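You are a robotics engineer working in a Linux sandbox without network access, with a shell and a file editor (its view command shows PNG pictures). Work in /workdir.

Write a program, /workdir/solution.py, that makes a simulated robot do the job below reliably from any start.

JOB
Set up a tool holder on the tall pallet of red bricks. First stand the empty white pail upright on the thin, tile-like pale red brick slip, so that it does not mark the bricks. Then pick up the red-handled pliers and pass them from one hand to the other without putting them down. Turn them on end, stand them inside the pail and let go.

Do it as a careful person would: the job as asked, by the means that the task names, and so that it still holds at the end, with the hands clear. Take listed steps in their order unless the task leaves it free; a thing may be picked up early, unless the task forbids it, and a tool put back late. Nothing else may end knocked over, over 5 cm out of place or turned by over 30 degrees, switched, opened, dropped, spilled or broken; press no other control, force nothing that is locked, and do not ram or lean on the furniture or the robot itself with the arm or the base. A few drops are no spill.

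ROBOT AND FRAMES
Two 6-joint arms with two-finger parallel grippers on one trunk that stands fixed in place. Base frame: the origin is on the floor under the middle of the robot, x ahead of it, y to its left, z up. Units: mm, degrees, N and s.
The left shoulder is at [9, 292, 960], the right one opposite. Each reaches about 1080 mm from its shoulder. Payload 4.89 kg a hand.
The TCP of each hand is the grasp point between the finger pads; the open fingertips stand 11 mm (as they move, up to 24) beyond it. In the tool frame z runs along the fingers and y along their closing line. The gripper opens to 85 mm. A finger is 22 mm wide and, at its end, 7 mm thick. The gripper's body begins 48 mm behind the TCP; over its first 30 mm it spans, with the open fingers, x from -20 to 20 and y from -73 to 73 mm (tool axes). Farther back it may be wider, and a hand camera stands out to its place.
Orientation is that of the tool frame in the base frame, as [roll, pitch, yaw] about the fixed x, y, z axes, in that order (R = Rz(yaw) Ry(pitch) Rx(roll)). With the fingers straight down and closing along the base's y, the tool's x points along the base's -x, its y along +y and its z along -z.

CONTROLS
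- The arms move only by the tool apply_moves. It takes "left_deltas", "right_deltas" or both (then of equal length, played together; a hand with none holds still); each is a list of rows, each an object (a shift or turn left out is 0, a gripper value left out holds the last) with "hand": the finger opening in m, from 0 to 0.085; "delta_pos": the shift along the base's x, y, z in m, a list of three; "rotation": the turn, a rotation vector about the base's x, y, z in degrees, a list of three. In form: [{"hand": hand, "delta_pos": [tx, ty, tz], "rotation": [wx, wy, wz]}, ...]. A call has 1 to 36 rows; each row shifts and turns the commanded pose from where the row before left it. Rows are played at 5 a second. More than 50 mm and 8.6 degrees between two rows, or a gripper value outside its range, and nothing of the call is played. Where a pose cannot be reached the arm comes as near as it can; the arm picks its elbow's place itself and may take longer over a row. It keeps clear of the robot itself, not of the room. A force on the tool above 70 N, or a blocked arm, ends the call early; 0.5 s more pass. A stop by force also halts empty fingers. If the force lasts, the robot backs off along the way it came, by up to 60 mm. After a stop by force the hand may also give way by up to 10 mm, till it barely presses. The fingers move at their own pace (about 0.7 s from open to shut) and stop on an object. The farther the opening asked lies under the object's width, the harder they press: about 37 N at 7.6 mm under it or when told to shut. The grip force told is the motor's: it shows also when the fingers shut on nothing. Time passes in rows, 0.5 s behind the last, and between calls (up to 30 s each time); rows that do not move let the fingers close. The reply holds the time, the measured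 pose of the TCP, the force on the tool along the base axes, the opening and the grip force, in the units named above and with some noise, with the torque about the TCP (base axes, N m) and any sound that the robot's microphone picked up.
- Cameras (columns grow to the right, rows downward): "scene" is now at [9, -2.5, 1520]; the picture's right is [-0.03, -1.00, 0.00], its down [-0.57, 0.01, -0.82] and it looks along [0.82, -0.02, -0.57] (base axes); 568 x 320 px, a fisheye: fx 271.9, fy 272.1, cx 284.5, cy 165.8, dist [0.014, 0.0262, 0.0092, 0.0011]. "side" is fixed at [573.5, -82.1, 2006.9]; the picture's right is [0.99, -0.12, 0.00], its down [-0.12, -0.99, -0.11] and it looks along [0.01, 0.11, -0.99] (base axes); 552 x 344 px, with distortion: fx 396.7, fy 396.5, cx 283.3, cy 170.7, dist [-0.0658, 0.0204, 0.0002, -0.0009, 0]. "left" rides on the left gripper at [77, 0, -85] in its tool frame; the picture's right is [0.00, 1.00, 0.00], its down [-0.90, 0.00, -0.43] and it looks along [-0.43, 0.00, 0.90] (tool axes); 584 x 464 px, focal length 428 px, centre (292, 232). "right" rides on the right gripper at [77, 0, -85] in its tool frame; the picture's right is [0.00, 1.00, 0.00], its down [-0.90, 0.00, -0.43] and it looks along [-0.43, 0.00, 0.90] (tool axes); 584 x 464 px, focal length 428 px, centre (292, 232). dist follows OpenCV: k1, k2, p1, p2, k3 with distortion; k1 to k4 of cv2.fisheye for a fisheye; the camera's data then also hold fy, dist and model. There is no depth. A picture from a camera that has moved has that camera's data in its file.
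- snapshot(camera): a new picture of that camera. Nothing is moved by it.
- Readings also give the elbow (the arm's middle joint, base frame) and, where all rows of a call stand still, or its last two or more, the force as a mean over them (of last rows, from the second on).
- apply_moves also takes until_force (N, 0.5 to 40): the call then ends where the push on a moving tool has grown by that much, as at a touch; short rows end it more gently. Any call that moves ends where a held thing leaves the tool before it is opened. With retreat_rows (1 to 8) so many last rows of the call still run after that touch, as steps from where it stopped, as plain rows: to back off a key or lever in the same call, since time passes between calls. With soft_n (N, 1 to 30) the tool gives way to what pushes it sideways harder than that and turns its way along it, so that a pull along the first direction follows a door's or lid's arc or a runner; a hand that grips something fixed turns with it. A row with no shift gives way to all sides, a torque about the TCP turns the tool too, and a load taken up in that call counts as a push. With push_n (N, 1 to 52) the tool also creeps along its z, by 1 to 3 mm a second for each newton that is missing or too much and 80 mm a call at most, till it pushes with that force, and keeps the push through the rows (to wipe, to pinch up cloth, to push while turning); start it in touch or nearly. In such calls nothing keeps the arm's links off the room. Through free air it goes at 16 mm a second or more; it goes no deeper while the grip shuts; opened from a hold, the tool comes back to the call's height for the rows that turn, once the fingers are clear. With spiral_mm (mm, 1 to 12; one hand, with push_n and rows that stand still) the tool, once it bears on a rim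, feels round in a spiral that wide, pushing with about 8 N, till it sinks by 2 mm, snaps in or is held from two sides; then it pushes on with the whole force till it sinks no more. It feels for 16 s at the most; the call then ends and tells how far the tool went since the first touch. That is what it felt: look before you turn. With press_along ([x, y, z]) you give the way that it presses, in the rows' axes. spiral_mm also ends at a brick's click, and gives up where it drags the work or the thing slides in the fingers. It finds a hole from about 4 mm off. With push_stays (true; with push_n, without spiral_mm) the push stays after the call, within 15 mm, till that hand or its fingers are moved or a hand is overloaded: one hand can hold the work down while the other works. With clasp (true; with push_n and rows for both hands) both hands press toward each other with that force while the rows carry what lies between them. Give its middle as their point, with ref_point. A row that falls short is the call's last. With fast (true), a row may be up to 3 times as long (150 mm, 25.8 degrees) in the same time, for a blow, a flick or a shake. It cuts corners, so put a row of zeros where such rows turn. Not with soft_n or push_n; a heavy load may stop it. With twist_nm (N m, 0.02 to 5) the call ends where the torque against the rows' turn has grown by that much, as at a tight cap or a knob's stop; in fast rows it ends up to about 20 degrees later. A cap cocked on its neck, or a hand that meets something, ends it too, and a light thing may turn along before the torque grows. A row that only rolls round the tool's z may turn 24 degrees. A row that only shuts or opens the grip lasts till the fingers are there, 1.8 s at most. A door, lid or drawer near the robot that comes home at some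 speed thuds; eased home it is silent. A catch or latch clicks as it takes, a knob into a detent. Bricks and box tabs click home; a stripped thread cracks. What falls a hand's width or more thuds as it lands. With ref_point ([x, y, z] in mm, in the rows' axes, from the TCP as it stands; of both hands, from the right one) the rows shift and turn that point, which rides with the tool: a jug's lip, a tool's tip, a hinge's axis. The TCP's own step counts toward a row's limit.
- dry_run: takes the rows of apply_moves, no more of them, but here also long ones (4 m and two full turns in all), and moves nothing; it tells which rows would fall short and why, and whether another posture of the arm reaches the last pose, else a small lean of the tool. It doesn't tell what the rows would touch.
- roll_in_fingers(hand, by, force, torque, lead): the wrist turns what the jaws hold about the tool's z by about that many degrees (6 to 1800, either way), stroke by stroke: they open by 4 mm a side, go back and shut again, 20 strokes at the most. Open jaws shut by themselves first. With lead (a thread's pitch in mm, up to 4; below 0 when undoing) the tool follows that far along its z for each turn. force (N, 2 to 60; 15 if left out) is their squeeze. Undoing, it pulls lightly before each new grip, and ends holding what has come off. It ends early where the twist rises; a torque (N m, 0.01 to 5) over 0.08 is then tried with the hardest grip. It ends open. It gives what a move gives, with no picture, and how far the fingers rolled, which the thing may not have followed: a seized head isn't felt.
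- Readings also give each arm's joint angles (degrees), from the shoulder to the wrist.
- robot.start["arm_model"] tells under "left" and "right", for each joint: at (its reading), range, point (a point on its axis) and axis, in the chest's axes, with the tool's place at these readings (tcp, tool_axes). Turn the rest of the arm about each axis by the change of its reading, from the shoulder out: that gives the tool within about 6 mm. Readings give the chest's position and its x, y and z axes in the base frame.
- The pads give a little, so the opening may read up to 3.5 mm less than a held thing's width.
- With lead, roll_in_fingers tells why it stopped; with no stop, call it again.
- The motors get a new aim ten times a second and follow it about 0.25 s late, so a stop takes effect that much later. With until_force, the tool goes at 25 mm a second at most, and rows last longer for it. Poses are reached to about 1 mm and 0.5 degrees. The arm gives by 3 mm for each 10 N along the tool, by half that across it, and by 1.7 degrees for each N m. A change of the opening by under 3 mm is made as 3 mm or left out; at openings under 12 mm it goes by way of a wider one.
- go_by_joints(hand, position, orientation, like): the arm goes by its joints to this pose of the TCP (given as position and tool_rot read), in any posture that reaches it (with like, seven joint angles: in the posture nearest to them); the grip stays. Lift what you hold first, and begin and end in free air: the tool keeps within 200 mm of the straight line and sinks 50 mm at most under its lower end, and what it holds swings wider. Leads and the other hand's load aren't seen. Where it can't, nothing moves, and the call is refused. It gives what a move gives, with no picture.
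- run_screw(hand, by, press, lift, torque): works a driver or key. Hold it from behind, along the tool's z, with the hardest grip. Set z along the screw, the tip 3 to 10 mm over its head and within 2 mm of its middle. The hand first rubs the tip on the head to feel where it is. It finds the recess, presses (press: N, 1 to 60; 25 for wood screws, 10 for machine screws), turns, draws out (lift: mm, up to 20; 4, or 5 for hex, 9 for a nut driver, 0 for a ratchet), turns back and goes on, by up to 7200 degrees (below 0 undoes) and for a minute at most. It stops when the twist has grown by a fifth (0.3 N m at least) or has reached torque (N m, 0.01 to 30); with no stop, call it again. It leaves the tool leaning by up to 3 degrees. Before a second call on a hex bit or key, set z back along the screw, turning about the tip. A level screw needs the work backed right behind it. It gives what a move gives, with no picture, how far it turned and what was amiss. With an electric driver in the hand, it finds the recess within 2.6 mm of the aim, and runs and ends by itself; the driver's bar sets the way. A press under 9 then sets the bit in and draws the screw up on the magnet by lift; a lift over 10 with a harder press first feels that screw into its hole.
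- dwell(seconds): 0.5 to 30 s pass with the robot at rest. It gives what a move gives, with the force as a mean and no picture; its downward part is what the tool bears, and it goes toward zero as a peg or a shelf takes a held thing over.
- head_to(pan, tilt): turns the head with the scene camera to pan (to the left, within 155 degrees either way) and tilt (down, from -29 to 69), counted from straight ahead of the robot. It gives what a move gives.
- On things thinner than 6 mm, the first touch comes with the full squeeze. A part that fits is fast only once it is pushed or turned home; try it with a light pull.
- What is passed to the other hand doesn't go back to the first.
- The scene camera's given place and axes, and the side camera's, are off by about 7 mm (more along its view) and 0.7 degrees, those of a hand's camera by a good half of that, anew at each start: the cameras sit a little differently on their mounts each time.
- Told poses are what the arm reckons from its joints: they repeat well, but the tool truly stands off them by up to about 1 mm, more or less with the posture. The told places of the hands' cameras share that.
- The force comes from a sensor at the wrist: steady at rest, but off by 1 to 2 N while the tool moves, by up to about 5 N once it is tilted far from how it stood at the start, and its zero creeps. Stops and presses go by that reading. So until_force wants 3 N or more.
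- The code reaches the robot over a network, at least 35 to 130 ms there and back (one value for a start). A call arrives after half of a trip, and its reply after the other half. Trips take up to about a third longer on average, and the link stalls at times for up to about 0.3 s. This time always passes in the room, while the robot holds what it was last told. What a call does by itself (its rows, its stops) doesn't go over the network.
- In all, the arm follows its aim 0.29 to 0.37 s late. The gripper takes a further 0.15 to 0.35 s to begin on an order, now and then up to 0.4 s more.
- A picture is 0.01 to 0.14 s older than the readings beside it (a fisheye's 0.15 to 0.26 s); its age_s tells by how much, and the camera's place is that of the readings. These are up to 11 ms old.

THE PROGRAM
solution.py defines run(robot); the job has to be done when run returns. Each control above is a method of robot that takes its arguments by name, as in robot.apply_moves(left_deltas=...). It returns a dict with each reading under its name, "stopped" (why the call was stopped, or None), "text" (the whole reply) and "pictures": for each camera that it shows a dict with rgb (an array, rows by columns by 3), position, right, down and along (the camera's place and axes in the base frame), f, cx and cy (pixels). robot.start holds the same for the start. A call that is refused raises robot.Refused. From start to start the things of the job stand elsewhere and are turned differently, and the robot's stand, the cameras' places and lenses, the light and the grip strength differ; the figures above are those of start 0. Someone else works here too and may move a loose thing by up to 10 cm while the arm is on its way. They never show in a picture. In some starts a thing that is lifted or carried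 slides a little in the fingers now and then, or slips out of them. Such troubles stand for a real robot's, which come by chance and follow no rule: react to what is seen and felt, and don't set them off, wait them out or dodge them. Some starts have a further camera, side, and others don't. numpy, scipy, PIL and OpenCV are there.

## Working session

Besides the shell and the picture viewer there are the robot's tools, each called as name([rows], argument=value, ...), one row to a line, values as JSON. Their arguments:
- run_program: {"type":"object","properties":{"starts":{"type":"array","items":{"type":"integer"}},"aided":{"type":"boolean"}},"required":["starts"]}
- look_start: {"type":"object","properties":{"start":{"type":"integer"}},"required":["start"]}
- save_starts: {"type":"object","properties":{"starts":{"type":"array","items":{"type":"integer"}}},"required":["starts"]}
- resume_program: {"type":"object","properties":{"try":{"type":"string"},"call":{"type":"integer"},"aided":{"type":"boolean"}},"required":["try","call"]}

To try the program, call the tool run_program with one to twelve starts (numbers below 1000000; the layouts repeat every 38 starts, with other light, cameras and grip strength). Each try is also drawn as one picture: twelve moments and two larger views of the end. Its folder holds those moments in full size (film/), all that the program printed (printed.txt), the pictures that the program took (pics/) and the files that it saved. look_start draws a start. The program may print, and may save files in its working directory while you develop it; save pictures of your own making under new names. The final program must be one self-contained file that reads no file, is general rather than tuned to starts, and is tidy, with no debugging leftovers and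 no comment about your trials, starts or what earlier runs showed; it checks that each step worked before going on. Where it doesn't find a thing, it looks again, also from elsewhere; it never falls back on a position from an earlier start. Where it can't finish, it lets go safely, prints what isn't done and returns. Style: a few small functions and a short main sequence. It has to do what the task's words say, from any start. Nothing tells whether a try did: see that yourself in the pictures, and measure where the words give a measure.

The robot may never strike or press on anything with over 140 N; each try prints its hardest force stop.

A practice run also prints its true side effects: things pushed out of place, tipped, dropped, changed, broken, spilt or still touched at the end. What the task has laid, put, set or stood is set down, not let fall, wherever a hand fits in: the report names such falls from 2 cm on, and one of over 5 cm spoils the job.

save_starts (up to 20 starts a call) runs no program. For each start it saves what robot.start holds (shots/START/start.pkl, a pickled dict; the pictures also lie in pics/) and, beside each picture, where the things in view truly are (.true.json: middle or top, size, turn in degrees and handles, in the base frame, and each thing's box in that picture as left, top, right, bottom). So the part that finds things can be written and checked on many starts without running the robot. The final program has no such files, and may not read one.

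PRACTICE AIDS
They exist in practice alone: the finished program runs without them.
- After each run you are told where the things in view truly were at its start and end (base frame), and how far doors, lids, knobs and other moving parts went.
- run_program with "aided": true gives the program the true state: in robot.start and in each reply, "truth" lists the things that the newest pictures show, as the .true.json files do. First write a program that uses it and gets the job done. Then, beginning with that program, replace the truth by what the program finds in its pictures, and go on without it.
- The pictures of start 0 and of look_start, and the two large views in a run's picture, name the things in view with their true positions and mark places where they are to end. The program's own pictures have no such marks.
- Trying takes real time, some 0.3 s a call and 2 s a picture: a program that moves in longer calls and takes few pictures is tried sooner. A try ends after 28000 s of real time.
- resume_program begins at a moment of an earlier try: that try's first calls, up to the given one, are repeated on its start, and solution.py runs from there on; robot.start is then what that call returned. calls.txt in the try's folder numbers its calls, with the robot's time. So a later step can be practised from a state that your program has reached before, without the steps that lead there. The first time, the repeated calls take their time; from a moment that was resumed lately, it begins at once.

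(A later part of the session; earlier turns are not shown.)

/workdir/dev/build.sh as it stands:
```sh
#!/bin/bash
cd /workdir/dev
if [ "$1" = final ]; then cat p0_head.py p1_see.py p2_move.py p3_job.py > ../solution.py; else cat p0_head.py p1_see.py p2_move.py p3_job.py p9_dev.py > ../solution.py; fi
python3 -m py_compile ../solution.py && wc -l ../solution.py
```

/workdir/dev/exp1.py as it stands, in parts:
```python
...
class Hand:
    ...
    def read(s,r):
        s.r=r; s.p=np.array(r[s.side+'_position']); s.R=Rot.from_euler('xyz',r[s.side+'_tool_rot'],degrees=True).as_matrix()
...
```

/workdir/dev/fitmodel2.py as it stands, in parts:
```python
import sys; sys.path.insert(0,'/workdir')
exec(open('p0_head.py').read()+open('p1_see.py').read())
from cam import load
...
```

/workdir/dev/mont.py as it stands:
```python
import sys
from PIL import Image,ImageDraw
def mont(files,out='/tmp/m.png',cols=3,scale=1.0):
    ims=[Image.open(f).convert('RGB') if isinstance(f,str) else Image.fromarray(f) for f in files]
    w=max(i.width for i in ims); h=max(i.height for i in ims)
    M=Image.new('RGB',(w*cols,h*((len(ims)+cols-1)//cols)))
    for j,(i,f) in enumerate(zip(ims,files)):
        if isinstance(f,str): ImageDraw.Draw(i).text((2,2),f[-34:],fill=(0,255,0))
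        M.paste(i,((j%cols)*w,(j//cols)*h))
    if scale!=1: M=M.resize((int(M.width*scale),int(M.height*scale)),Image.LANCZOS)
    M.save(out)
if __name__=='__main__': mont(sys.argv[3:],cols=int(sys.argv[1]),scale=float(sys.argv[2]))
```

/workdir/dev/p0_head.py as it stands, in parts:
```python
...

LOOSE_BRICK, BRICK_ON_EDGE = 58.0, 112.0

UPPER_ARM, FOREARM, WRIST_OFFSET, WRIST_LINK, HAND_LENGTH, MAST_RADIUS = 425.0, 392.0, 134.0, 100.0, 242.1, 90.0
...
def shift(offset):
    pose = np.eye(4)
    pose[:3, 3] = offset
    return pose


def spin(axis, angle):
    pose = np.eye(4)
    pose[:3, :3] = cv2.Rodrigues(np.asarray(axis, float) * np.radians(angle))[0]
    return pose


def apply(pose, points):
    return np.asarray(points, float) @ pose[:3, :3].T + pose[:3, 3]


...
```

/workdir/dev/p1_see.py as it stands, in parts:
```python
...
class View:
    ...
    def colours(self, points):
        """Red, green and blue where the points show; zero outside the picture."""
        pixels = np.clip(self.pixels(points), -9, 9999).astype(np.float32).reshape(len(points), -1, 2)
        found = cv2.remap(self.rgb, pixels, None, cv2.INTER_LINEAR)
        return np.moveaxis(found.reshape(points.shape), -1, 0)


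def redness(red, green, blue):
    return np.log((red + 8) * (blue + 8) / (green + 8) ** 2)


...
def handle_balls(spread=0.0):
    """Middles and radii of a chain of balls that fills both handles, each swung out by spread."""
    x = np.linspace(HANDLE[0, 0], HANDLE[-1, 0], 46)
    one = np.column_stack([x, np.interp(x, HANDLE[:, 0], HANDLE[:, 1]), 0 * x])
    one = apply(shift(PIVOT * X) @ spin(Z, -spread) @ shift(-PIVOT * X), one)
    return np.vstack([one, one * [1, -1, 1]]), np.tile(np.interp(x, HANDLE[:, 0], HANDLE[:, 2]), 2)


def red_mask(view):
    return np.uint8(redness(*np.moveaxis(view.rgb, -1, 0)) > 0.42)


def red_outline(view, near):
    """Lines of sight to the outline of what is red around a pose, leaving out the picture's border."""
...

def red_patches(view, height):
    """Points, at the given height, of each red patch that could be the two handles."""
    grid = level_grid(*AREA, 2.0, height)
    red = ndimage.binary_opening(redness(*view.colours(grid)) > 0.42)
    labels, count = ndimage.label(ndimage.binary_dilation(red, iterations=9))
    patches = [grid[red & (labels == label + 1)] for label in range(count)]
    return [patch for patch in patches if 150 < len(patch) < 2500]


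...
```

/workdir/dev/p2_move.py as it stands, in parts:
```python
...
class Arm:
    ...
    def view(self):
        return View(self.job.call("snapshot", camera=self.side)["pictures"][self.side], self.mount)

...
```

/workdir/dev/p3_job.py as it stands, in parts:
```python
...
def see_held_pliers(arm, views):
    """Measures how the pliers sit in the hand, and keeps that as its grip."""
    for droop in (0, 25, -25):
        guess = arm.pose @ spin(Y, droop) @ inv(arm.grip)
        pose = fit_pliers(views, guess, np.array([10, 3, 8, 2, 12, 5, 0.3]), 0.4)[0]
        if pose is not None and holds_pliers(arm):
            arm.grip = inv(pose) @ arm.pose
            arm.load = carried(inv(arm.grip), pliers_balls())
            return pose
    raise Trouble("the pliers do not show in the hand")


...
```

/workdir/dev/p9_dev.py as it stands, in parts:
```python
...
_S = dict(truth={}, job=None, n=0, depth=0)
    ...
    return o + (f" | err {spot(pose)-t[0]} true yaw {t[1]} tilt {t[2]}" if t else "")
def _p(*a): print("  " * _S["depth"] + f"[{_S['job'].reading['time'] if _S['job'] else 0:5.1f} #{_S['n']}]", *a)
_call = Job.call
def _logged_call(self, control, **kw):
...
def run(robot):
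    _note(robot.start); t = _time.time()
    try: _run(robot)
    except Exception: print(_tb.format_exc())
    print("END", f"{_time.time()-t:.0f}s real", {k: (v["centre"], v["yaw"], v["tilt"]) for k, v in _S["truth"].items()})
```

View /tmp/m.png

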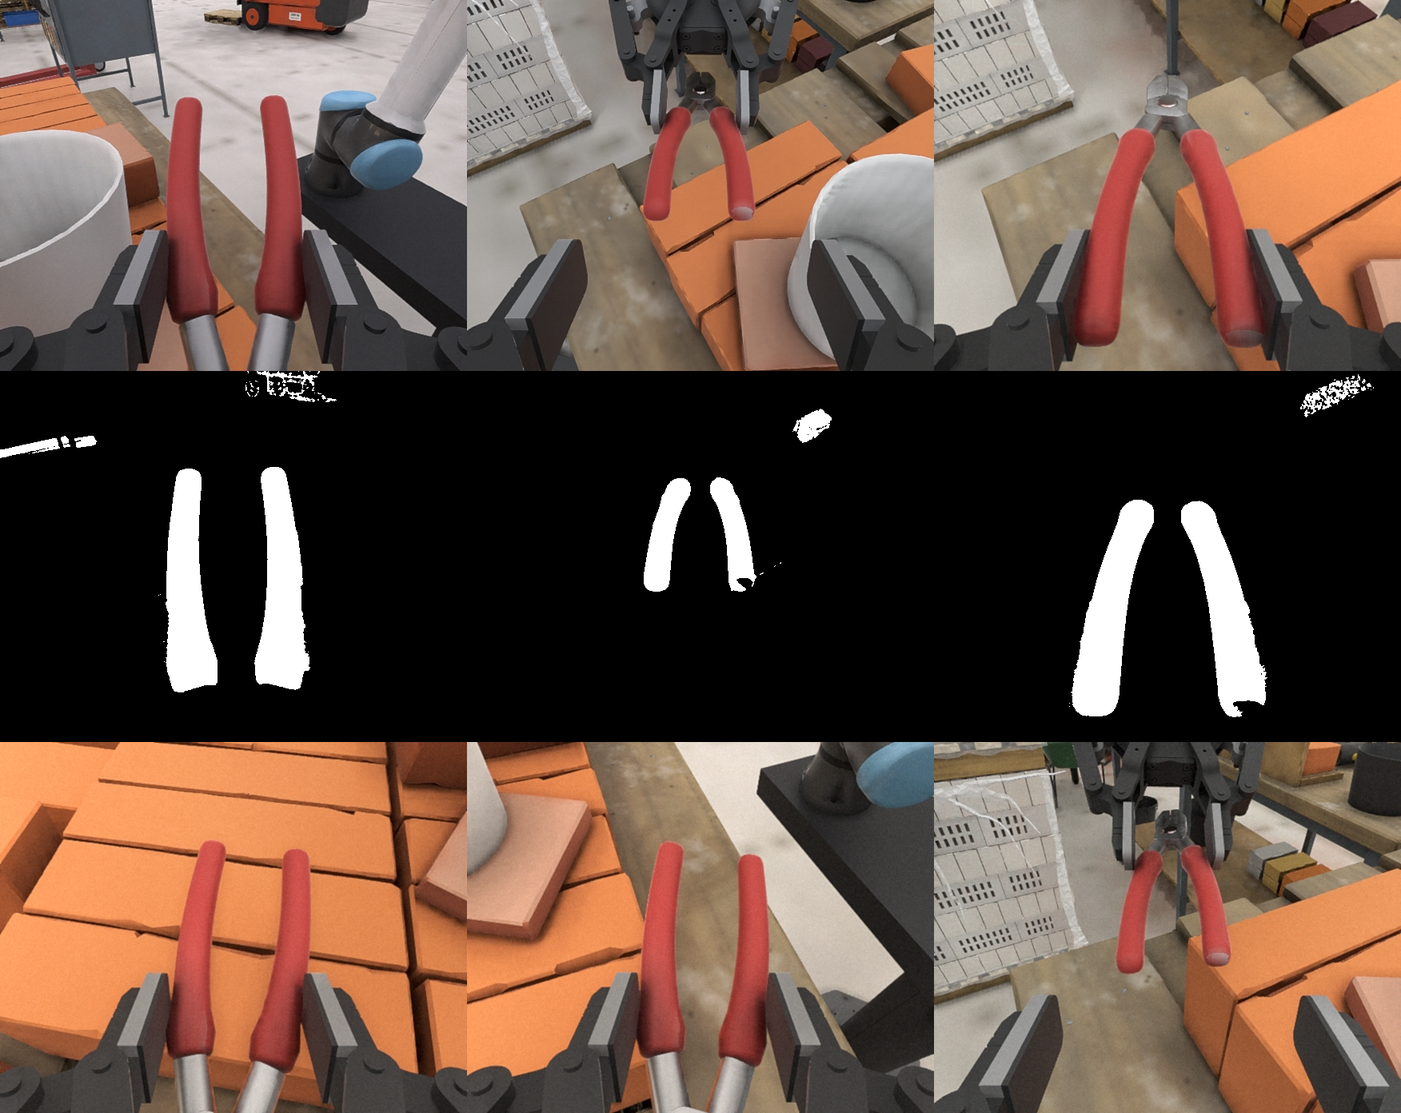

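```bash
cd /workdir/dev; python3 - <<'EOF'
s=open('p1_see.py').read()
a=s.index('def red_mask'); b=s.index('def red_patches')
s=s[:a]+'''def red_outline(view):
    """Lines of sight to the outline of what is red, leaving out the picture's border."""
    mask = np.uint8(redness(*np.moveaxis(view.rgb, -1, 0)) > RED)
    mask = cv2.morphologyEx(mask, cv2.MORPH_OPEN, np.ones((5, 5), np.uint8))
    rows, columns = np.nonzero(cv2.morphologyEx(mask, cv2.MORPH_GRADIENT, None))
    return view.rays(np.column_stack([columns, rows]))


def fit_pliers(views, guess, loose, share=0.6):
    """The pliers' pose and its misfit from the handles' outline, if that share of them shows.

    loose tells how far they may be off the guess: along and about their x, y and z, and in spread.
    """
    def moved(v):
        return guess @ shift(v[:3]) @ spin(v[3:6], 1)

    def gaps(v, eyes, rays):
        middles, radii = handle_balls(v[6])
        sight = apply(moved(v), middles) - eyes[:, None]
        return (np.sqrt(abs((sight ** 2).sum(2) - np.einsum("ijk,ik->ij", sight, rays) ** 2)) - radii).min(1)

    outlines = [red_outline(view) for view in views]
    eyes, rays = np.repeat([view.eye for view in views], list(map(len, outlines)), 0), np.vstack(outlines)
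    best = np.zeros(7)
    for reach, scale in ((25, 3.0), (6, 0.5)):
        near = np.flatnonzero(abs(gaps(best, eyes, rays)) < reach)
        if len(near) < 100:
            return None, np.inf
        near = near[::len(near) // 300 + 1]

        def misses(v):
            return np.append(scale * np.arcsinh(gaps(v, eyes[near], rays[near]) / scale), 3 * v / loose)

        best = least_squares(misses, best, x_scale=loose, max_nfev=25).x
    misfit = abs(gaps(best, eyes[near], rays[near])).mean()
    middles = apply(moved(best), handle_balls(best[6])[0])
    covered = max((redness(*view.colours(middles)) > RED).mean() for view in views)
    return (moved(best), misfit + 1 - covered) if covered >= share and misfit < 1.2 else (None, np.inf)


'''+s[b:].replace('> 0.42','> RED')
open('p1_see.py','w').write(s)
s=open('p0_head.py').read()
s=s.replace("\nLOOSE_BRICK,","\nRED = 0.42\n\nLOOSE_BRICK,",1)
open('p0_head.py','w').write(s)
s=open('p3_job.py').read()
s=s.replace("np.array([10, 3, 8, 2, 12, 5, 0.3]), 0.4)","np.array([10, 3, 8, 6, 12, 5, 0.3]), 0.75)")
open('p3_job.py','w').write(s)
s=open('p9_dev.py').read()
s=s.replace('''def _p(*a): print("  " * _S["depth"] + f"[{_S['job'].reading['time'] if _S['job'] else 0:5.1f} #{_S['n']}]", *a)''','''def _p(*a):
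    with open("log.txt", "a") as f: print("  " * _S["depth"] + f"[{_S['job'].reading['time'] if _S['job'] else 0:5.1f} #{_S['n']}]", *a, file=f)''')
s=s.replace('''    print("END", f"{_time.time()-t:.0f}s real", {k: (v["centre"], v["yaw"], v["tilt"]) for k, v in _S["truth"].items()})''','''    _p("END", f"{_time.time()-t:.0f}s real", {k: (v["centre"], v["yaw"], v["tilt"]) for k, v in _S["truth"].items()})''')
open('p9_dev.py','w').write(s)
EOF
python3 fitmodel2.py; ./build.sh
```

```text
{'left': array([-0.61, -0.02, -5.93]), 'right': array([-2.09,  2.79, -1.05])}
049_right [ 0.76 -0.14  3.52] [-0.02  0.    0.26] 0.4861681269025264
055_left [ 0.65 -0.62 -1.3 ] [ 0.05 -0.    0.4 ] 0.4311180338077609
062_left [-0.56 -0.11 -0.19] [1.46 0.03 0.09] 0.2972115205359167
070_left [-0.01 -0.41 -0.5 ] [ 0.32 -0.04  0.27] 0.3306582087994048
071_right [0.49 1.24 0.53] [ 0.6  -0.32  0.1 ] 0.5596273738315813
080_right [-0.15  0.54  1.22] [ 0.05 -0.02  0.08] 0.39727630084541654
1098 ../solution.py
```

run_program(starts=[1013,1052,1091,1130,1169,1208,1247,1286,1325,1364,1403,1442], aided=true)

```text
start 1013: the program ran to its end; ended at 125 s after 68 calls; force stops 0; side effects: none; picture: runs/006_start1013/film.png
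truly, at the start (base frame, mm): gravel pail middle [474.0, 218.0, 1005.0], turned -84.0 degrees; brick slip middle [653.0, -60.0, 1066.0], turned 156.0 degrees; pliers middle [862.0, 70.0, 1065.0], turned 94.0 degrees; gravel pail top [474.0, 218.0, 949.0], turned -84.0 degrees; facing brick middle [660.0, -230.0, 1085.0], turned -174.0 degrees; facing brick middle [649.0, -104.0, 1001.0], turned -176.0 degrees; facing brick middle [647.0, -38.0, 1001.0], turned -176.0 degrees; facing brick middle [639.0, 28.0, 1000.0], turned -176.0 degrees; facing brick middle [638.0, 94.0, 1000.0], turned -176.0 degrees; facing brick middle [655.0, -169.0, 1001.0], turned -176.0 degrees
truly, at the end (base frame, mm): gravel pail middle [651.0, -59.0, 1135.0], turned -126.0 degrees; brick slip middle [653.0, -60.0, 1066.0], turned 156.0 degrees; pliers middle [628.0, -98.0, 1163.0], turned 63.0 degrees; gravel pail top [651.0, -59.0, 1079.0], turned -126.0 degrees; facing brick middle [660.0, -230.0, 1085.0], turned -174.0 degrees; facing brick middle [670.0, -367.0, 1001.0], turned -176.0 degrees; facing brick middle [671.0, -433.0, 1001.0], turned -176.0 degrees; facing brick middle [662.0, -301.0, 1000.0], turned -176.0 degrees

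start 1052: the program ran to its end; ended at 156 s after 75 calls; force stops 0; side effects: none; picture: runs/006_start1052/film.png
truly, at the start (base frame, mm): gravel pail middle [487.0, 174.0, 1005.0], turned 162.0 degrees; brick slip middle [668.0, -128.0, 1066.0], turned 146.0 degrees; pliers middle [895.0, -34.0, 1065.0], turned 84.0 degrees; gravel pail top [487.0, 174.0, 949.0], turned 162.0 degrees; facing brick middle [646.0, -297.0, 1085.0], turned 176.0 degrees; facing brick middle [656.0, -170.0, 1001.0], turned 174.0 degrees; facing brick middle [666.0, -105.0, 1001.0], turned 174.0 degrees; facing brick middle [652.0, -236.0, 1001.0], turned 174.0 degrees; facing brick middle [668.0, -39.0, 1000.0], turned 175.0 degrees
truly, at the end (base frame, mm): gravel pail middle [670.0, -128.0, 1135.0], turned 155.0 degrees; brick slip middle [668.0, -128.0, 1066.0], turned 146.0 degrees; pliers middle [639.0, -163.0, 1164.0], turned 55.0 degrees; gravel pail top [670.0, -128.0, 1079.0], turned 155.0 degrees; facing brick middle [646.0, -297.0, 1085.0], turned 176.0 degrees; facing brick middle [633.0, -433.0, 1001.0], turned 174.0 degrees; facing brick middle [637.0, -367.0, 1000.0], turned 174.0 degrees; facing brick middle [624.0, -498.0, 1001.0], turned 174.0 degrees; facing brick middle [643.0, -302.0, 1001.0], turned 174.0 degrees; facing brick middle [620.0, -565.0, 1001.0], turned 174.0 degrees

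start 1091: the program ran to its end; ended at 140 s after 67 calls; force stops 0; side effects: none; picture: runs/006_start1091/film.png
truly, at the start (base frame, mm): gravel pail middle [499.0, 17.0, 1005.0], turned -157.0 degrees; brick slip middle [702.0, -33.0, 1066.0], turned 146.0 degrees; pliers middle [930.0, 62.0, 1065.0], turned 85.0 degrees; gravel pail top [499.0, 17.0, 949.0], turned -157.0 degrees; facing brick middle [681.0, -202.0, 1085.0], turned 176.0 degrees; facing brick middle [703.0, 56.0, 1000.0], turned 175.0 degrees; facing brick middle [713.0, 122.0, 1000.0], turned 175.0 degrees
truly, at the end (base frame, mm): gravel pail middle [697.0, -33.0, 1135.0], turned -170.0 degrees; brick slip middle [702.0, -33.0, 1066.0], turned 146.0 degrees; pliers middle [666.0, -68.0, 1163.0], turned 60.0 degrees; gravel pail top [697.0, -34.0, 1079.0], turned -170.0 degrees; facing brick middle [659.0, -403.0, 1001.0], turned 174.0 degrees; facing brick middle [656.0, -470.0, 1001.0], turned 174.0 degrees; facing brick middle [681.0, -202.0, 1085.0], turned 176.0 degrees; facing brick middle [669.0, -338.0, 1001.0], turned 174.0 degrees; facing brick middle [648.0, -535.0, 1001.0], turned 174.0 degrees

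start 1130: the program ran to its end; ended at 179 s after 90 calls; force stops 0; side effects: hire pliers is still touched; hire pliers/arm is still touched; picture: runs/006_start1130/film.png
truly, at the start (base frame, mm): gravel pail middle [649.0, 7.0, 1005.0], turned -35.0 degrees; brick slip middle [825.0, -204.0, 1066.0], turned -168.0 degrees; pliers middle [916.0, 26.0, 1065.0], turned 130.0 degrees; gravel pail top [649.0, 7.0, 949.0], turned -35.0 degrees
truly, at the end (base frame, mm): gravel pail middle [823.0, -205.0, 1135.0], turned -38.0 degrees; brick slip middle [825.0, -204.0, 1066.0], turned -168.0 degrees; pliers middle [657.0, -157.0, 1101.0], turned 90.0 degrees; gravel pail top [823.0, -205.0, 1079.0], turned -38.0 degrees; facing brick middle [762.0, -141.0, 1000.0], turned -139.0 degrees; facing brick middle [721.0, -88.0, 1000.0], turned -139.0 degrees; facing brick middle [807.0, -189.0, 1001.0], turned -140.0 degrees; facing brick middle [848.0, -241.0, 1001.0], turned -139.0 degrees; facing brick middle [892.0, -290.0, 1001.0], turned -140.0 degrees; facing brick middle [932.0, -336.0, 1085.0], turned -138.0 degrees; facing brick middle [933.0, -342.0, 1001.0], turned -140.0 degrees; facing brick middle [976.0, -391.0, 1000.0], turned -140.0 degrees; facing brick middle [950.0, 20.0, 1001.0], turned -140.0 degrees; facing brick middle [992.0, -32.0, 1000.0], turned -139.0 degrees; facing brick middle [1037.0, -80.0, 1001.0], turned -139.0 degrees
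the left hand was stopped on its way
there is no way to stand the pliers in the pail
there is no way to stand the pliers in the pail
there is no way to stand the pliers in the pail

start 1169: the program ran to its end; ended at 129 s after 67 calls; force stops 0; side effects: none; picture: runs/006_start1169/film.png
truly, at the start (base frame, mm): gravel pail middle [493.0, 33.0, 1005.0], turned -129.0 degrees; brick slip middle [688.0, -59.0, 1066.0], turned 145.0 degrees; pliers middle [918.0, 31.0, 1065.0], turned 83.0 degrees; gravel pail top [493.0, 33.0, 949.0], turned -129.0 degrees; facing brick middle [663.0, -228.0, 1085.0], turned 175.0 degrees; facing brick middle [660.0, -233.0, 1001.0], turned 173.0 degrees; facing brick middle [670.0, -167.0, 1001.0], turned 173.0 degrees
truly, at the end (base frame, mm): gravel pail middle [688.0, -59.0, 1135.0], turned -144.0 degrees; brick slip middle [688.0, -59.0, 1066.0], turned 145.0 degrees; pliers middle [655.0, -91.0, 1163.0], turned 50.0 degrees; gravel pail top [688.0, -59.0, 1079.0], turned -144.0 degrees; facing brick middle [663.0, -228.0, 1085.0], turned 175.0 degrees; facing brick middle [637.0, -428.0, 1001.0], turned 173.0 degrees; facing brick middle [632.0, -495.0, 1001.0], turned 173.0 degrees; facing brick middle [648.0, -364.0, 1001.0], turned 173.0 degrees; facing brick middle [624.0, -560.0, 1001.0], turned 173.0 degrees; facing brick middle [653.0, -297.0, 1000.0], turned 173.0 degrees

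start 1208: the program ran to its end; ended at 153 s after 78 calls; force stops 0; side effects: none; picture: runs/006_start1208/film.png
truly, at the start (base frame, mm): gravel pail middle [435.0, 190.0, 1005.0], turned -177.0 degrees; brick slip middle [664.0, -79.0, 1066.0], turned 156.0 degrees; pliers middle [873.0, 53.0, 1065.0], turned 94.0 degrees; gravel pail top [435.0, 190.0, 949.0], turned -177.0 degrees; facing brick middle [672.0, -249.0, 1085.0], turned -174.0 degrees; facing brick middle [660.0, -122.0, 1001.0], turned -176.0 degrees; facing brick middle [658.0, -56.0, 1001.0], turned -176.0 degrees; facing brick middle [667.0, -188.0, 1001.0], turned -176.0 degrees; facing brick middle [650.0, 9.0, 1000.0], turned -176.0 degrees; facing brick middle [670.0, -254.0, 1001.0], turned -176.0 degrees
truly, at the end (base frame, mm): gravel pail middle [665.0, -80.0, 1135.0], turned 135.0 degrees; brick slip middle [664.0, -79.0, 1066.0], turned 156.0 degrees; pliers middle [631.0, -112.0, 1163.0], turned 48.0 degrees; gravel pail top [665.0, -81.0, 1079.0], turned 135.0 degrees; facing brick middle [672.0, -249.0, 1085.0], turned -174.0 degrees; facing brick middle [683.0, -386.0, 1001.0], turned -176.0 degrees; facing brick middle [675.0, -319.0, 1000.0], turned -176.0 degrees
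the pail is no longer where it was

start 1247: the program ran to its end; ended at 148 s after 75 calls; force stops 0; side effects: none; picture: runs/006_start1247/film.png
truly, at the start (base frame, mm): gravel pail middle [436.0, 108.0, 1005.0], turned -8.0 degrees; brick slip middle [633.0, -176.0, 1066.0], turned 148.0 degrees; pliers middle [859.0, -76.0, 1065.0], turned 86.0 degrees; gravel pail top [436.0, 108.0, 949.0], turned -8.0 degrees; facing brick middle [615.0, -345.0, 1085.0], turned 178.0 degrees; facing brick middle [623.0, -218.0, 1001.0], turned 176.0 degrees; facing brick middle [640.0, -20.0, 1000.0], turned 176.0 degrees; facing brick middle [631.0, -152.0, 1001.0], turned 176.0 degrees; facing brick middle [632.0, -87.0, 1000.0], turned 176.0 degrees; facing brick middle [620.0, -284.0, 1001.0], turned 176.0 degrees; facing brick middle [612.0, -350.0, 1001.0], turned 176.0 degrees
truly, at the end (base frame, mm): gravel pail middle [638.0, -177.0, 1135.0], turned -25.0 degrees; brick slip middle [633.0, -176.0, 1066.0], turned 148.0 degrees; pliers middle [602.0, -200.0, 1163.0], turned 25.0 degrees; gravel pail top [638.0, -177.0, 1079.0], turned -25.0 degrees; facing brick middle [615.0, -345.0, 1085.0], turned 178.0 degrees; facing brick middle [608.0, -415.0, 1000.0], turned 176.0 degrees; facing brick middle [612.0, -350.0, 1001.0], turned 176.0 degrees; facing brick middle [606.0, -482.0, 1001.0], turned 176.0 degrees; facing brick middle [598.0, -547.0, 1001.0], turned 176.0 degrees; facing brick middle [620.0, -284.0, 1001.0], turned 176.0 degrees; facing brick middle [623.0, -218.0, 1001.0], turned 176.0 degrees; facing brick middle [595.0, -614.0, 1001.0], turned 176.0 degrees

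start 1286: the program ran to its end; ended at 128 s after 68 calls; force stops 0; side effects: none; picture: runs/006_start1286/film.png
truly, at the start (base frame, mm): gravel pail middle [417.0, 116.0, 1005.0], turned 123.0 degrees; brick slip middle [626.0, -80.0, 1066.0], turned 153.0 degrees; pliers middle [840.0, 41.0, 1065.0], turned 91.0 degrees; gravel pail top [417.0, 116.0, 949.0], turned 123.0 degrees; facing brick middle [625.0, -251.0, 1085.0], turned -177.0 degrees; facing brick middle [619.0, -124.0, 1001.0], turned -179.0 degrees; facing brick middle [621.0, -57.0, 1001.0], turned -179.0 degrees; facing brick middle [618.0, 75.0, 1000.0], turned -178.0 degrees; facing brick middle [616.0, 8.0, 1000.0], turned -178.0 degrees; facing brick middle [623.0, -189.0, 1001.0], turned -179.0 degrees; facing brick middle [622.0, -256.0, 1001.0], turned -179.0 degrees; facing brick middle [624.0, -321.0, 1000.0], turned -179.0 degrees
truly, at the end (base frame, mm): gravel pail middle [623.0, -78.0, 1135.0], turned 82.0 degrees; brick slip middle [626.0, -80.0, 1066.0], turned 153.0 degrees; pliers middle [600.0, -116.0, 1163.0], turned 62.0 degrees; gravel pail top [623.0, -78.0, 1079.0], turned 82.0 degrees; facing brick middle [625.0, -251.0, 1085.0], turned -177.0 degrees; facing brick middle [629.0, -388.0, 1001.0], turned -179.0 degrees; facing brick middle [627.0, -453.0, 1001.0], turned -179.0 degrees; facing brick middle [624.0, -321.0, 1000.0], turned -179.0 degrees; facing brick middle [631.0, -520.0, 1001.0], turned -179.0 degrees; facing brick middle [622.0, -256.0, 1001.0], turned -179.0 degrees

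start 1325: the program ran to its end; ended at 138 s after 68 calls; force stops 0; side effects: none; picture: runs/006_start1325/film.png
truly, at the start (base frame, mm): gravel pail middle [481.0, 162.0, 1005.0], turned -166.0 degrees; brick slip middle [635.0, -123.0, 1066.0], turned 149.0 degrees; pliers middle [858.0, -19.0, 1065.0], turned 87.0 degrees; gravel pail top [481.0, 162.0, 949.0], turned -166.0 degrees; facing brick middle [622.0, -293.0, 1085.0], turned 179.0 degrees; facing brick middle [632.0, -100.0, 1001.0], turned 177.0 degrees; facing brick middle [626.0, -166.0, 1001.0], turned 177.0 degrees; facing brick middle [632.0, -34.0, 1000.0], turned 177.0 degrees; facing brick middle [625.0, -232.0, 1001.0], turned 177.0 degrees; facing brick middle [639.0, 32.0, 1000.0], turned 177.0 degrees; facing brick middle [619.0, -298.0, 1001.0], turned 177.0 degrees
truly, at the end (base frame, mm): gravel pail middle [635.0, -122.0, 1135.0], turned 152.0 degrees; brick slip middle [635.0, -123.0, 1066.0], turned 149.0 degrees; pliers middle [604.0, -154.0, 1163.0], turned 48.0 degrees; gravel pail top [635.0, -122.0, 1079.0], turned 152.0 degrees; facing brick middle [622.0, -293.0, 1085.0], turned 179.0 degrees; facing brick middle [616.0, -430.0, 1001.0], turned 177.0 degrees; facing brick middle [616.0, -363.0, 1000.0], turned 177.0 degrees; facing brick middle [609.0, -495.0, 1001.0], turned 177.0 degrees; facing brick middle [619.0, -298.0, 1001.0], turned 177.0 degrees; facing brick middle [609.0, -562.0, 1001.0], turned 177.0 degrees; facing brick middle [625.0, -232.0, 1001.0], turned 177.0 degrees

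start 1364: the program ran to its end; ended at 128 s after 67 calls; force stops 0; side effects: none; picture: runs/006_start1364/film.png
truly, at the start (base frame, mm): gravel pail middle [424.0, -35.0, 1005.0], turned 63.0 degrees; brick slip middle [630.0, -162.0, 1066.0], turned 151.0 degrees; pliers middle [849.0, -48.0, 1065.0], turned 90.0 degrees; gravel pail top [424.0, -35.0, 949.0], turned 63.0 degrees; facing brick middle [624.0, -332.0, 1085.0], turned -179.0 degrees; facing brick middle [623.0, -205.0, 1001.0], turned 180.0 degrees; facing brick middle [624.0, -271.0, 1001.0], turned 180.0 degrees; facing brick middle [621.0, -338.0, 1001.0], turned 179.0 degrees; facing brick middle [626.0, -139.0, 1001.0], turned 179.0 degrees; facing brick middle [621.0, -403.0, 1000.0], turned 179.0 degrees; facing brick middle [623.0, -73.0, 1000.0], turned 180.0 degrees; facing brick middle [624.0, -469.0, 1001.0], turned 179.0 degrees; facing brick middle [627.0, -7.0, 1000.0], turned 180.0 degrees
truly, at the end (base frame, mm): gravel pail middle [633.0, -163.0, 1135.0], turned 64.0 degrees; brick slip middle [630.0, -162.0, 1066.0], turned 151.0 degrees; pliers middle [602.0, -196.0, 1163.0], turned 51.0 degrees; gravel pail top [633.0, -163.0, 1079.0], turned 64.0 degrees; facing brick middle [624.0, -332.0, 1085.0], turned -179.0 degrees; facing brick middle [621.0, -403.0, 1000.0], turned 179.0 degrees; facing brick middle [621.0, -338.0, 1001.0], turned 179.0 degrees; facing brick middle [624.0, -469.0, 1001.0], turned 179.0 degrees; facing brick middle [620.0, -535.0, 1001.0], turned 179.0 degrees; facing brick middle [624.0, -271.0, 1001.0], turned 180.0 degrees

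start 1403: the program ran to its end; ended at 137 s after 68 calls; force stops 0; side effects: none; picture: runs/006_start1403/film.png
truly, at the start (base frame, mm): gravel pail middle [449.0, 72.0, 1005.0], turned 177.0 degrees; brick slip middle [647.0, -102.0, 1066.0], turned 148.0 degrees; pliers middle [873.0, -3.0, 1065.0], turned 86.0 degrees; gravel pail top [449.0, 72.0, 949.0], turned 177.0 degrees; facing brick middle [630.0, -272.0, 1085.0], turned 177.0 degrees; facing brick middle [637.0, -145.0, 1001.0], turned 176.0 degrees; facing brick middle [634.0, -211.0, 1001.0], turned 176.0 degrees; facing brick middle [645.0, -79.0, 1001.0], turned 175.0 degrees; facing brick middle [655.0, 53.0, 1000.0], turned 176.0 degrees; facing brick middle [646.0, -13.0, 1000.0], turned 176.0 degrees; facing brick middle [626.0, -277.0, 1001.0], turned 175.0 degrees; facing brick middle [622.0, -342.0, 1000.0], turned 176.0 degrees
truly, at the end (base frame, mm): gravel pail middle [648.0, -104.0, 1135.0], turned 145.0 degrees; brick slip middle [647.0, -102.0, 1066.0], turned 148.0 degrees; pliers middle [619.0, -139.0, 1163.0], turned 61.0 degrees; gravel pail top [648.0, -104.0, 1079.0], turned 145.0 degrees; facing brick middle [630.0, -272.0, 1085.0], turned 177.0 degrees; facing brick middle [620.0, -408.0, 1001.0], turned 175.0 degrees; facing brick middle [612.0, -473.0, 1001.0], turned 176.0 degrees; facing brick middle [622.0, -342.0, 1000.0], turned 176.0 degrees; facing brick middle [609.0, -540.0, 1001.0], turned 175.0 degrees; facing brick middle [626.0, -277.0, 1001.0], turned 175.0 degrees; facing brick middle [603.0, -605.0, 1001.0], turned 176.0 degrees

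start 1442: the program ran to its end; ended at 198 s after 94 calls; force stops 0; side effects: none; picture: runs/006_start1442/film.png
truly, at the start (base frame, mm): gravel pail middle [549.0, 182.0, 1005.0], turned 68.0 degrees; brick slip middle [735.0, -112.0, 1066.0], turned 147.0 degrees; pliers middle [962.0, -15.0, 1065.0], turned 85.0 degrees; gravel pail top [549.0, 182.0, 949.0], turned 68.0 degrees; facing brick middle [716.0, -281.0, 1085.0], turned 177.0 degrees
truly, at the end (base frame, mm): gravel pail middle [734.0, -110.0, 1135.0], turned 24.0 degrees; brick slip middle [735.0, -112.0, 1066.0], turned 147.0 degrees; pliers middle [705.0, -146.0, 1163.0], turned 59.0 degrees; gravel pail top [734.0, -110.0, 1079.0], turned 24.0 degrees; facing brick middle [716.0, -281.0, 1085.0], turned 177.0 degrees
```

```bash
cd /workdir; cat > dev/lg.sh <<'EOF'
#!/bin/bash
# lg.sh folder from to (robot seconds)
awk -v a=${2:-0} -v b=${3:-9999} '{t=$0; sub(/^ *\[ */,"",t); t=t+0; if (t>=a && t<=b) print}' $1/log.txt | sed -E 's/ h0.0 dip-0.0 tz0.0//; s/ dip-0.0 tz0.0//; s/^ +//; s/ +/ /g; s/\([0-9.]+s\)//; s/: the force on the tool changed by as much.*/ TOUCH/; s/true yaw/ty/' | cut -c1-${4:-200}
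EOF
chmod +x dev/lg.sh; dev/lg.sh runs/006_start1130 95 165 260; echo; dev/lg.sh runs/006_start1052 18 80; echo; dev/lg.sh runs/006_start1208 14 50
```

```text
[ 96.5 #47] > check_pail
[ 99.5 #49] find_pail [ 822.9 -202.1 1194.7] | err [-0.1 2.9 -0.3] ty -38.0 tilt 0 
[ 99.5 #49] fit_slip [ 825.6 -199.9 1071. ] h13.2 | err [ 0.6 4.1 -4. ] ty -168.0 tilt 0 
[ 99.5 #49] > locate_pliers
[102.0 #51] find_pliers [ 909.5 23.5 1063.6] h128.4 | err [-1.6 2.3 -1.4] ty 129.0 tilt 1 
[102.0 #51] > pick_up_pliers
[102.0 #51] plan_pliers left [ 0.3 0. 16.5] z[-0.64, 0.0, -0.77] x[-0.77, 0.0, 0.64] 
[110.4 #53] left 1 0.08 p [379.5, 399.5, 1330.6] w 80.0 F [0.1, 0.2, -0.7] 
[115.8 #55] fit_pliers [ 910.2 22.1 1064.1] h129.0 dip-0.1 tz0.1 | err [-0.9 0.9 -0.9] ty 129.0 tilt 1 misfit 0.38 
[119.6 #57] left 6 p [910.2, 23.1, 1074.3] w 80.0 F [1.6, 0.0, 2.2] stopped in row 6 (left hand) TOUCH
[123.6 #59] left 1 0.0 p [909.7, 21.9, 1081.4] w 49.6 F [1.4, -0.9, 1.0] 
[125.1 #61] fit_pliers [ 910.1 22.7 1107.8] h129.7 dip-2.4 tz2.4 | err [-0. 1.5 -0.2] ty 129.0 tilt 3 misfit 0.27 
[125.1 #61] > pass_pliers
[125.1 #61] plan_pass [ 650. -150. 1112.9] z[0.0, 0.34, 0.94] x[0.0, 0.94, -0.34] grip [-68. 0. 0.] z[0.97, 0.0, -0.26] x[0.26, 0.0, 0.97] 
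[131.6 #63] fit_pliers [ 649.9 -150.5 1111.4] h90.4 dip19.3 tz19.5 | err [0.5 0.5 0.4] ty 90.0 tilt 20 misfit 0.31 
[134.0 #65] right 1 0.08 p [380.0, -400.1, 1329.8] w 80.4 F [-0.3, 0.0, -0.5] 
[137.7 #68] fit_pliers [ 649.7 -150.4 1112.6] h90.0 dip20.4 tz20.5 | err [ 0.3 0.6 -0.4] ty 90.0 tilt 20 misfit 0.48 
[141.9 #70] right 9 p [650.3, -214.3, 1136.3] w 80.4 F [1.1, 1.9, 0.6] 
[144.0 #71] right 1 0.0 p [649.4, -214.8, 1136.3] w 55.3 F [-0.8, 0.7, 1.4] 
[145.5 #72] left 1 0.08 p [649.0, -142.8, 1131.2] w 80.4 F [1.4, -1.8, 2.3] 
[151.1 #74] > stand_pliers
[151.1 #75] fit_pliers [ 649.3 -156.9 1102. ] h90.1 dip34.8 tz34.8 | err [-7.7 -0.9 1. ] ty 90.0 tilt 34 misfit 0.48 
[151.1 #75] !! TROUBLE in plan_standing there is no way to stand the pliers in the pail
[151.1 #75] !! TROUBLE in stand_pliers there is no way to stand the pliers in the pail
[151.1 #76] > recover
[151.1 #76] > check_pail
[156.9 #78] find_pail [ 823.1 -203.3 1193.9] | err [ 0.1 1.7 -1.1] ty -38.0 tilt 0 
[156.9 #78] fit_slip [ 825.9 -202.2 1071. ] h12.7 | err [ 0.9 1.8 -4. ] ty -168.0 tilt 0 
[156.9 #78] > stand_pliers
[156.9 #79] fit_pliers [ 649.2 -157. 1101.7] h90.2 dip34.9 tz35.0 | err [-7.8 -0. 0.7] ty 90.0 tilt 34 misfit 0.46 
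[156.9 #79] !! TROUBLE in plan_standing there is no way to stand the pliers in the pail
[156.9 #79] !! TROUBLE in stand_pliers there is no way to stand the pliers in the pail
[156.9 #80] > recover
[158.5 #81] left 1 0.0808 p [744.7, -84.4, 1336.2] w 80.4 F [0.8, 0.0, 0.9] 

[ 19.2 #12] find_pail [ 487.7 173.3 1063.7] | err [ 0.7 -0.7 -1.3] ty 162.0 tilt 0 
[ 19.2 #12] > pick_up_pail
[ 19.2 #12] plan_pail right [ -0. -65.7 -23. ] z[0.0, 0.1, -0.99] x[-1.0, 0.0, 0.0] 
[ 28.6 #14] right 1 0.04 p [379.7, -400.9, 1329.6] w 40.0 F [-0.4, 0.0, -0.1] 
[ 32.9 #16] find_pail [ 487. 173.5 1064.7] | err [-0. -0.5 -0.3] ty 162.0 tilt 0 
[ 37.1 #18] right 11 p [487.2, 107.4, 1042.2] w 40.0 F [-0.4, -0.2, -0.4] 
[ 38.8 #19] right 1 0.0 p [487.1, 107.3, 1042.3] w 4.8 F [-0.9, -0.1, -0.6] 
[ 41.3 #20] > set_down_pail
[ 44.4 #22] fit_slip [ 676.3 -134.7 1071.9] h145.9 | err [ 8.3 -6.7 -3.1] ty 146.0 tilt 0 
[ 48.2 #23] > locate_slip
[ 53.9 #25] find_slip [ 668.8 -129.5 1072.9] h146.3 | err [ 0.8 -1.5 -2.1] ty 146.0 tilt 0 
[ 57.9 #27] fit_slip [ 668.3 -129.5 1072.8] h146.2 | err [ 0.3 -1.5 -2.2] ty 146.0 tilt 0 
[ 59.6 #28] right 10 p [668.8, -195.5, 1196.6] w 3.0 F [-0.4, -0.1, -1.5] stopped in row 5 (right hand) TOUCH
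[ 61.1 #29] right 1 0.04 p [668.9, -195.4, 1196.6] w 40.0 F [-0.5, -0.2, -0.7] 
[ 62.8 #30] > check_pail
[ 69.7 #32] right 1 0.085 p [668.1, -203.7, 1280.4] w 85.1 F [-0.2, -0.1, -0.4] 
[ 71.2 #34] find_pail [ 669.3 -129.7 1194.6] | err [-0.7 -1.7 -0.4] ty 155.0 tilt 0 
[ 71.2 #34] fit_slip [ 667.5 -130.1 1072.9] h146.3 | err [-0.5 -2.1 -2.1] ty 146.0 tilt 0 
[ 71.2 #34] > locate_pliers
[ 73.9 #36] find_pliers None 
[ 73.9 #36] find_pliers None 

[ 19.8 #12] find_pail [ 434.2 189.6 1064. ] | err [-0.8 -0.4 -1. ] ty -177.0 tilt 0 
[ 19.8 #12] > pick_up_pail
[ 19.8 #12] plan_pail right [ 17. -63.5 -23. ] z[-0.03, 0.1, -0.99] x[-0.97, -0.26, 0.0] 
[ 27.6 #14] right 1 0.04 p [380.8, -399.4, 1329.3] w 40.6 F [0.1, -0.2, 0.1] 
[ 32.2 #16] find_pail [ 455.9 168.2 1066.3] | err [-0.1 -0.8 1.3] ty -177.0 tilt 0 
[ 32.2 #16] !! TROUBLE in pick_up_pail the pail is no longer where it was
[ 32.2 #17] > recover
[ 33.6 #18] right 1 0.040600000000000004 p [453.3, 116.6, 1126.1] w 40.6 F [0.2, 0.0, 0.2] 
[ 39.5 #20] > locate_pail
[ 41.9 #22] find_pail [ 455.9 168.3 1063.1] | err [-0.1 -0.7 -1.9] ty -177.0 tilt 0 
[ 41.9 #22] > pick_up_pail
[ 41.9 #22] plan_pail right [ -0. -65.7 -23. ] z[0.0, 0.1, -0.99] x[-1.0, 0.0, 0.0] 
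[ 49.0 #24] right 1 0.04 p [380.5, -399.2, 1330.0] w 40.6 F [0.2, 0.3, 0.3] 
```

```bash
cd /workdir; dev/lg.sh runs/006_start1442 18 165 170; echo; dev/lg.sh runs/006_start1247 36 75
```

```text
[ 20.4 #12] find_pail None 
[ 32.8 #18] find_pail None 
[ 44.4 #24] find_pail None 
[ 54.2 #27] find_pail None 
[ 60.1 #29] find_pail None 
[ 65.9 #31] find_pail None 
[ 72.6 #33] find_pail [ 548.6 181.9 1065.3] | err [-0.4 -0.1 0.3] ty 68.0 tilt 0 
[ 77.8 #35] find_pail [ 549.5 181.5 1064.6] | err [ 0.5 -0.5 -0.4] ty 68.0 tilt 0 
[ 77.8 #35] > pick_up_pail
[ 77.8 #35] plan_pail right [-56.9 -32.9 -23. ] z[0.09, 0.05, -0.99] x[0.5, -0.87, 0.0] 
[ 85.6 #37] right 1 0.04 p [380.1, -400.6, 1330.2] w 40.5 F [1.0, -0.2, 0.6] 
[ 90.3 #39] find_pail [ 547.7 182.4 1064.2] | err [-1.3 0.4 -0.8] ty 68.0 tilt 0 
[ 94.6 #41] right 11 p [491.9, 149.8, 1041.6] w 40.5 F [1.4, 0.1, 0.8] 
[ 96.1 #42] right 1 0.0 p [491.9, 149.7, 1041.3] w 2.8 F [1.3, -0.1, 0.6] 
[ 98.6 #43] > set_down_pail
[101.5 #45] fit_slip [ 734.9 -111.2 1070.6] h147.4 | err [-0.1 0.8 -4.4] ty 147.0 tilt 0 
[104.2 #46] right 10 p [671.5, -94.3, 1171.0] w 2.8 F [0.9, 0.0, 0.3] stopped in row 10 (right hand) TOUCH
[105.6 #47] right 1 0.04 p [671.5, -94.3, 1171.0] w 40.0 F [1.2, -0.4, 0.4] 
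[107.3 #48] > check_pail
[108.9 #49] right 1 0.085 p [662.5, -92.1, 1255.6] w 85.2 F [0.4, -0.3, 0.1] 
[110.2 #51] find_pail [ 734.2 -109.6 1194.1] | err [ 0.2 0.4 -0.9] ty 24.0 tilt 0 
[110.2 #51] fit_slip [ 736.1 -110.3 1070.6] h147.3 | err [ 1.1 1.7 -4.4] ty 147.0 tilt 0 
[110.2 #51] > locate_pliers
[116.0 #55] find_pliers None 
[116.0 #55] find_pliers None 
[122.1 #57] find_pliers [ 954.4 -12.9 1063. ] h85.1 | err [-0. 1.5 -2. ] ty 85.0 tilt 1 
[126.2 #59] find_pliers [ 954.5 -11.8 1063. ] h85.3 | err [ 0.1 2.5 -2. ] ty 85.0 tilt 1 
[126.2 #59] > pick_up_pliers
[126.2 #59] plan_pliers left [ 6.2 4.1 13.9] z[-0.79, -0.29, -0.54] x[-0.51, -0.19, 0.84] 
[129.6 #60] left 1 0.08 p [876.1, 37.7, 1205.3] w 80.5 F [0.7, -1.5, 1.1] 
[137.6 #62] fit_pliers [ 955. -12.8 1064.5] h85.4 dip-0.1 tz0.1 | err [ 0.6 1.6 -0.5] ty 85.0 tilt 1 misfit 0.52 
[141.6 #64] left 6 p [951.3, -5.9, 1072.6] w 80.5 F [1.4, -1.2, 3.5] stopped in row 6 (left hand) TOUCH
[144.5 #66] left 1 0.0 p [951.2, -5.2, 1078.5] w 51.5 F [2.0, 0.4, 4.4] 
[146.0 #68] fit_pliers [ 954.8 -16.3 1109.7] h91.3 dip-2.0 tz2.0 | err [0.4 0.8 0.7] ty 91.0 tilt 1 misfit 0.35 
[146.0 #68] > pass_pliers
[146.0 #68] plan_pass [ 600. -200. 1212.6] z[0.0, 0.0, 1.0] x[0.0, 1.0, 0.0] grip [-68. 0. 0.] z[0.97, 0.0, -0.26] x[0.26, 0.0, 0.97] 
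[152.5 #70] fit_pliers [ 600.5 -200.5 1212.1] h89.9 dip-0.7 tz0.7 | err [0.1 0.4 1.1] ty 89.0 tilt 0 misfit 0.41 
[155.1 #72] right 1 0.08 p [379.7, -399.3, 1330.9] w 80.5 F [1.4, 0.4, 0.8] 
[159.2 #75] fit_pliers [ 599.8 -200.7 1212.3] h91.8 dip0.1 tz0.2 | err [0.4 1.6 0.3] ty 92.0 tilt 1 misfit 0.78 
[163.6 #77] right 9 p [601.9, -268.8, 1212.3] w 80.5 F [1.0, -0.6, 0.2] 

[ 37.6 #20] > set_down_pail
[ 40.8 #22] fit_slip [ 642. -182.5 1073.9] h147.7 | err [ 9. -6.5 -1.1] ty 148.0 tilt 0 
[ 44.0 #23] > locate_slip
[ 49.5 #25] find_slip [ 635.3 -175.7 1074.3] h147.8 | err [ 2.3 0.3 -0.7] ty 148.0 tilt 0 
[ 53.0 #27] fit_slip [ 633.9 -177.3 1074.2] h147.9 | err [ 0.9 -1.3 -0.8] ty 148.0 tilt 0 
[ 55.8 #28] right 10 p [635.3, -241.6, 1171.3] w 2.8 F [-0.1, 0.2, -0.1] stopped in row 10 (right hand) TOUCH
[ 57.1 #29] right 1 0.04 p [635.4, -241.6, 1171.3] w 40.0 F [-0.3, 0.2, 0.1] 
[ 58.8 #30] > check_pail
[ 65.9 #32] right 1 0.085 p [635.1, -250.4, 1255.3] w 85.1 F [0.3, -0.3, -0.5] 
[ 67.5 #34] find_pail [ 637.6 -177.9 1195.2] | err [-0.4 -0.9 0.2] ty -25.0 tilt 0 
[ 67.5 #34] fit_slip [ 633. -177.6 1074.3] h147.7 | err [ 0. -1.6 -0.7] ty 148.0 tilt 0 
[ 67.5 #34] > locate_pliers
[ 70.0 #36] find_pliers None 
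[ 70.0 #36] find_pliers None 
```

```bash
cd /workdir; dev/lg.sh runs/006_start1130 0 95 300; ls runs/006_start1130/pics runs/006_start1052/pics runs/006_start1442/pics | grep -v json | tr '\n' ' '
```

```text
[ 0.0 #0] > survey
[ 6.8 #5] > locate_slip
[ 6.8 #6] find_slip [ 797.9 -197.5 1077.2] h12.0 | err [-27.1 6.5 2.2] ty -168.0 tilt 0 
[ 11.0 #8] find_slip [ 823.7 -200.6 1070.9] h12.8 | err [-1.3 3.4 -4.1] ty -168.0 tilt 0 
[ 11.0 #8] > locate_pail
[ 20.5 #12] find_pail [ 648. 7. 1063.3] | err [-1. 0. -1.7] ty -35.0 tilt 0 
[ 20.5 #12] > pick_up_pail
[ 20.5 #12] plan_pail right [-65.7 0. -23. ] z[0.1, -0.0, -0.99] x[-0.0, -1.0, 0.0] 
[ 29.2 #14] right 1 0.04 p [380.2, -400.4, 1329.3] w 40.5 F [-0.2, 0.4, -0.3] 
[ 33.3 #16] find_pail [ 648.5 8.1 1066. ] | err [-0.5 1.1 1. ] ty -35.0 tilt 0 
[ 37.5 #18] right 11 p [582.8, 7.9, 1043.2] w 40.5 F [-0.1, 0.3, 0.1] 
[ 39.0 #19] right 1 0.0 p [582.7, 7.9, 1043.2] w 3.6 F [-0.2, 0.5, 0.5] 
[ 41.5 #20] > set_down_pail
[ 44.3 #22] fit_slip [ 825.1 -200.7 1071. ] h12.7 | err [ 0.1 3.3 -4. ] ty -168.0 tilt 0 
[ 46.8 #23] right 10 p [758.2, -200.7, 1172.5] w 3.6 F [0.2, 0.0, 0.2] stopped in row 9 (right hand) TOUCH
[ 48.1 #24] right 1 0.04 p [758.2, -200.7, 1172.6] w 40.1 F [0.3, 0.2, -0.5] 
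[ 49.8 #25] > check_pail
[ 51.4 #26] right 1 0.085 p [748.5, -200.7, 1257.5] w 85.1 F [-0.1, 0.1, -0.6] 
[ 53.6 #28] find_pail [ 821.6 -202.4 1195.3] | err [-1.4 2.6 0.3] ty -38.0 tilt 0 
[ 53.6 #28] fit_slip [ 823.5 -200.3 1071. ] h13.0 | err [-1.5 3.7 -4. ] ty -168.0 tilt 0 
[ 53.6 #28] > locate_pliers
[ 57.3 #30] find_pliers None 
[ 57.3 #30] find_pliers None 
[ 64.5 #32] find_pliers [ 907.6 22.8 1064.9] h130.3 | err [-2.5 1.7 -0.1] ty 130.0 tilt 1 
[ 64.5 #32] > pick_up_pliers
[ 64.5 #32] plan_pliers left [ 0.3 0. 16.5] z[-0.64, 0.0, -0.77] x[-0.77, 0.0, 0.64] 
[ 73.3 #34] left 1 0.08 p [379.9, 400.3, 1330.0] w 80.4 F [0.1, -0.3, 0.0] 
[ 77.8 #36] fit_pliers [ 909.9 21.8 1064.3] h130.7 dip-0.1 tz0.1 | err [-0.3 0.7 -0.7] ty 130.0 tilt 1 misfit 0.39 
[ 81.4 #38] left 6 p [909.6, 22.6, 1074.2] w 80.4 F [2.6, -0.3, 3.4] 
[ 85.1 #40] left 1 0.0 p [909.1, 23.7, 1080.6] w 49.6 F [1.0, 4.3, 13.3] 
[ 86.6 #42] fit_pliers [ 911.4 20.6 1076.4] h129.1 dip-9.7 tz9.7 | err [ 0.3 -0.6 11.4] ty 129.0 tilt 1 misfit 0.49 
[ 86.6 #42] > pass_pliers
[ 86.6 #42] plan_pass [ 600. -200. 1112.9] z[0.0, 0.0, 1.0] x[0.0, 1.0, 0.0] grip [-68. 0. 0.] z[0.97, 0.0, -0.26] x[0.26, 0.0, 0.97] 
[ 88.5 #43] left 22 p [907.2, 22.0, 1123.4] w 0.0 F [1.6, 0.2, 1.3] stopped in row 1 (left hand): the held thing left the tool; the commanded pose is now the measured one 
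[ 88.5 #43] !! TROUBLE in pass_pliers the left hand was stopped on its way
[ 88.5 #44] > recover
[ 90.0 #45] left 1 0.04 p [907.1, 22.1, 1123.6] w 40.1 F [1.2, 0.3, 0.6] 
runs/006_start1052/pics: 000_left.png 000_right.png 000_scene.png 000_side.png 006_scene.png 007_scene.png 009_right.png 012_scene.png 014_left.png 020_right.png 028_right.png 032_left.png 034_right.png 043_right.png 046_scene.png 049_right.png 055_left.png 062_left.png 065_left.png 070_left.png 071_right.png 080_right.png 084_right.png 087_right.png 094_right.png  runs/006_start1130/pics: 000_left.png 000_right.png 000_scene.png 000_side.png 006_scene.png 007_scene.png 009_right.png 012_scene.png 015_left.png 021_right.png 029_right.png 036_right.png 039_scene.png 042_right.png 048_left.png 055_left.png 057_scene.png 063_right.png 066_right.png 072_left.png 079_left.png 082_left.png 086_left.png 087_right.png 096_right.png 097_scene.png 099_left.png 100_right.png 101_scene.png 107_left.png 108_right.png 109_scene.png  runs/006_start1442/pics: 000_left.png 000_right.png 000_scene.png 000_side.png 006_scene.png 007_scene.png 009_right.png 012_scene.png 014_right.png 019_scene.png 021_right.png 026_scene.png 028_right.png 032_left.png 035_left.png 038_left.png 041_left.png 044_left.png 050_right.png 058_right.png 065_right.png 070_scene.png 072_left.png 075_left.png 079_left.png 086_left.png 088_left.png 093_left.png 094_right.png 103_right.png 105_right.png 109_right.png 116_right.png 
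```

```bash
cd /workdir; A=runs/006_start1130/pics; B=runs/006_start1052/pics; C=runs/006_start1442/pics; python3 dev/mont.py 4 0.75 $A/055_left.png $A/087_right.png $A/096_right.png $A/100_right.png $B/028_right.png $B/034_right.png runs/006_start1247/pics/028_right.png runs/006_start1247/pics/034_right.png $C/012_scene.png $C/014_right.png $C/070_scene.png $C/072_left.png
```

```text
(no output)
```

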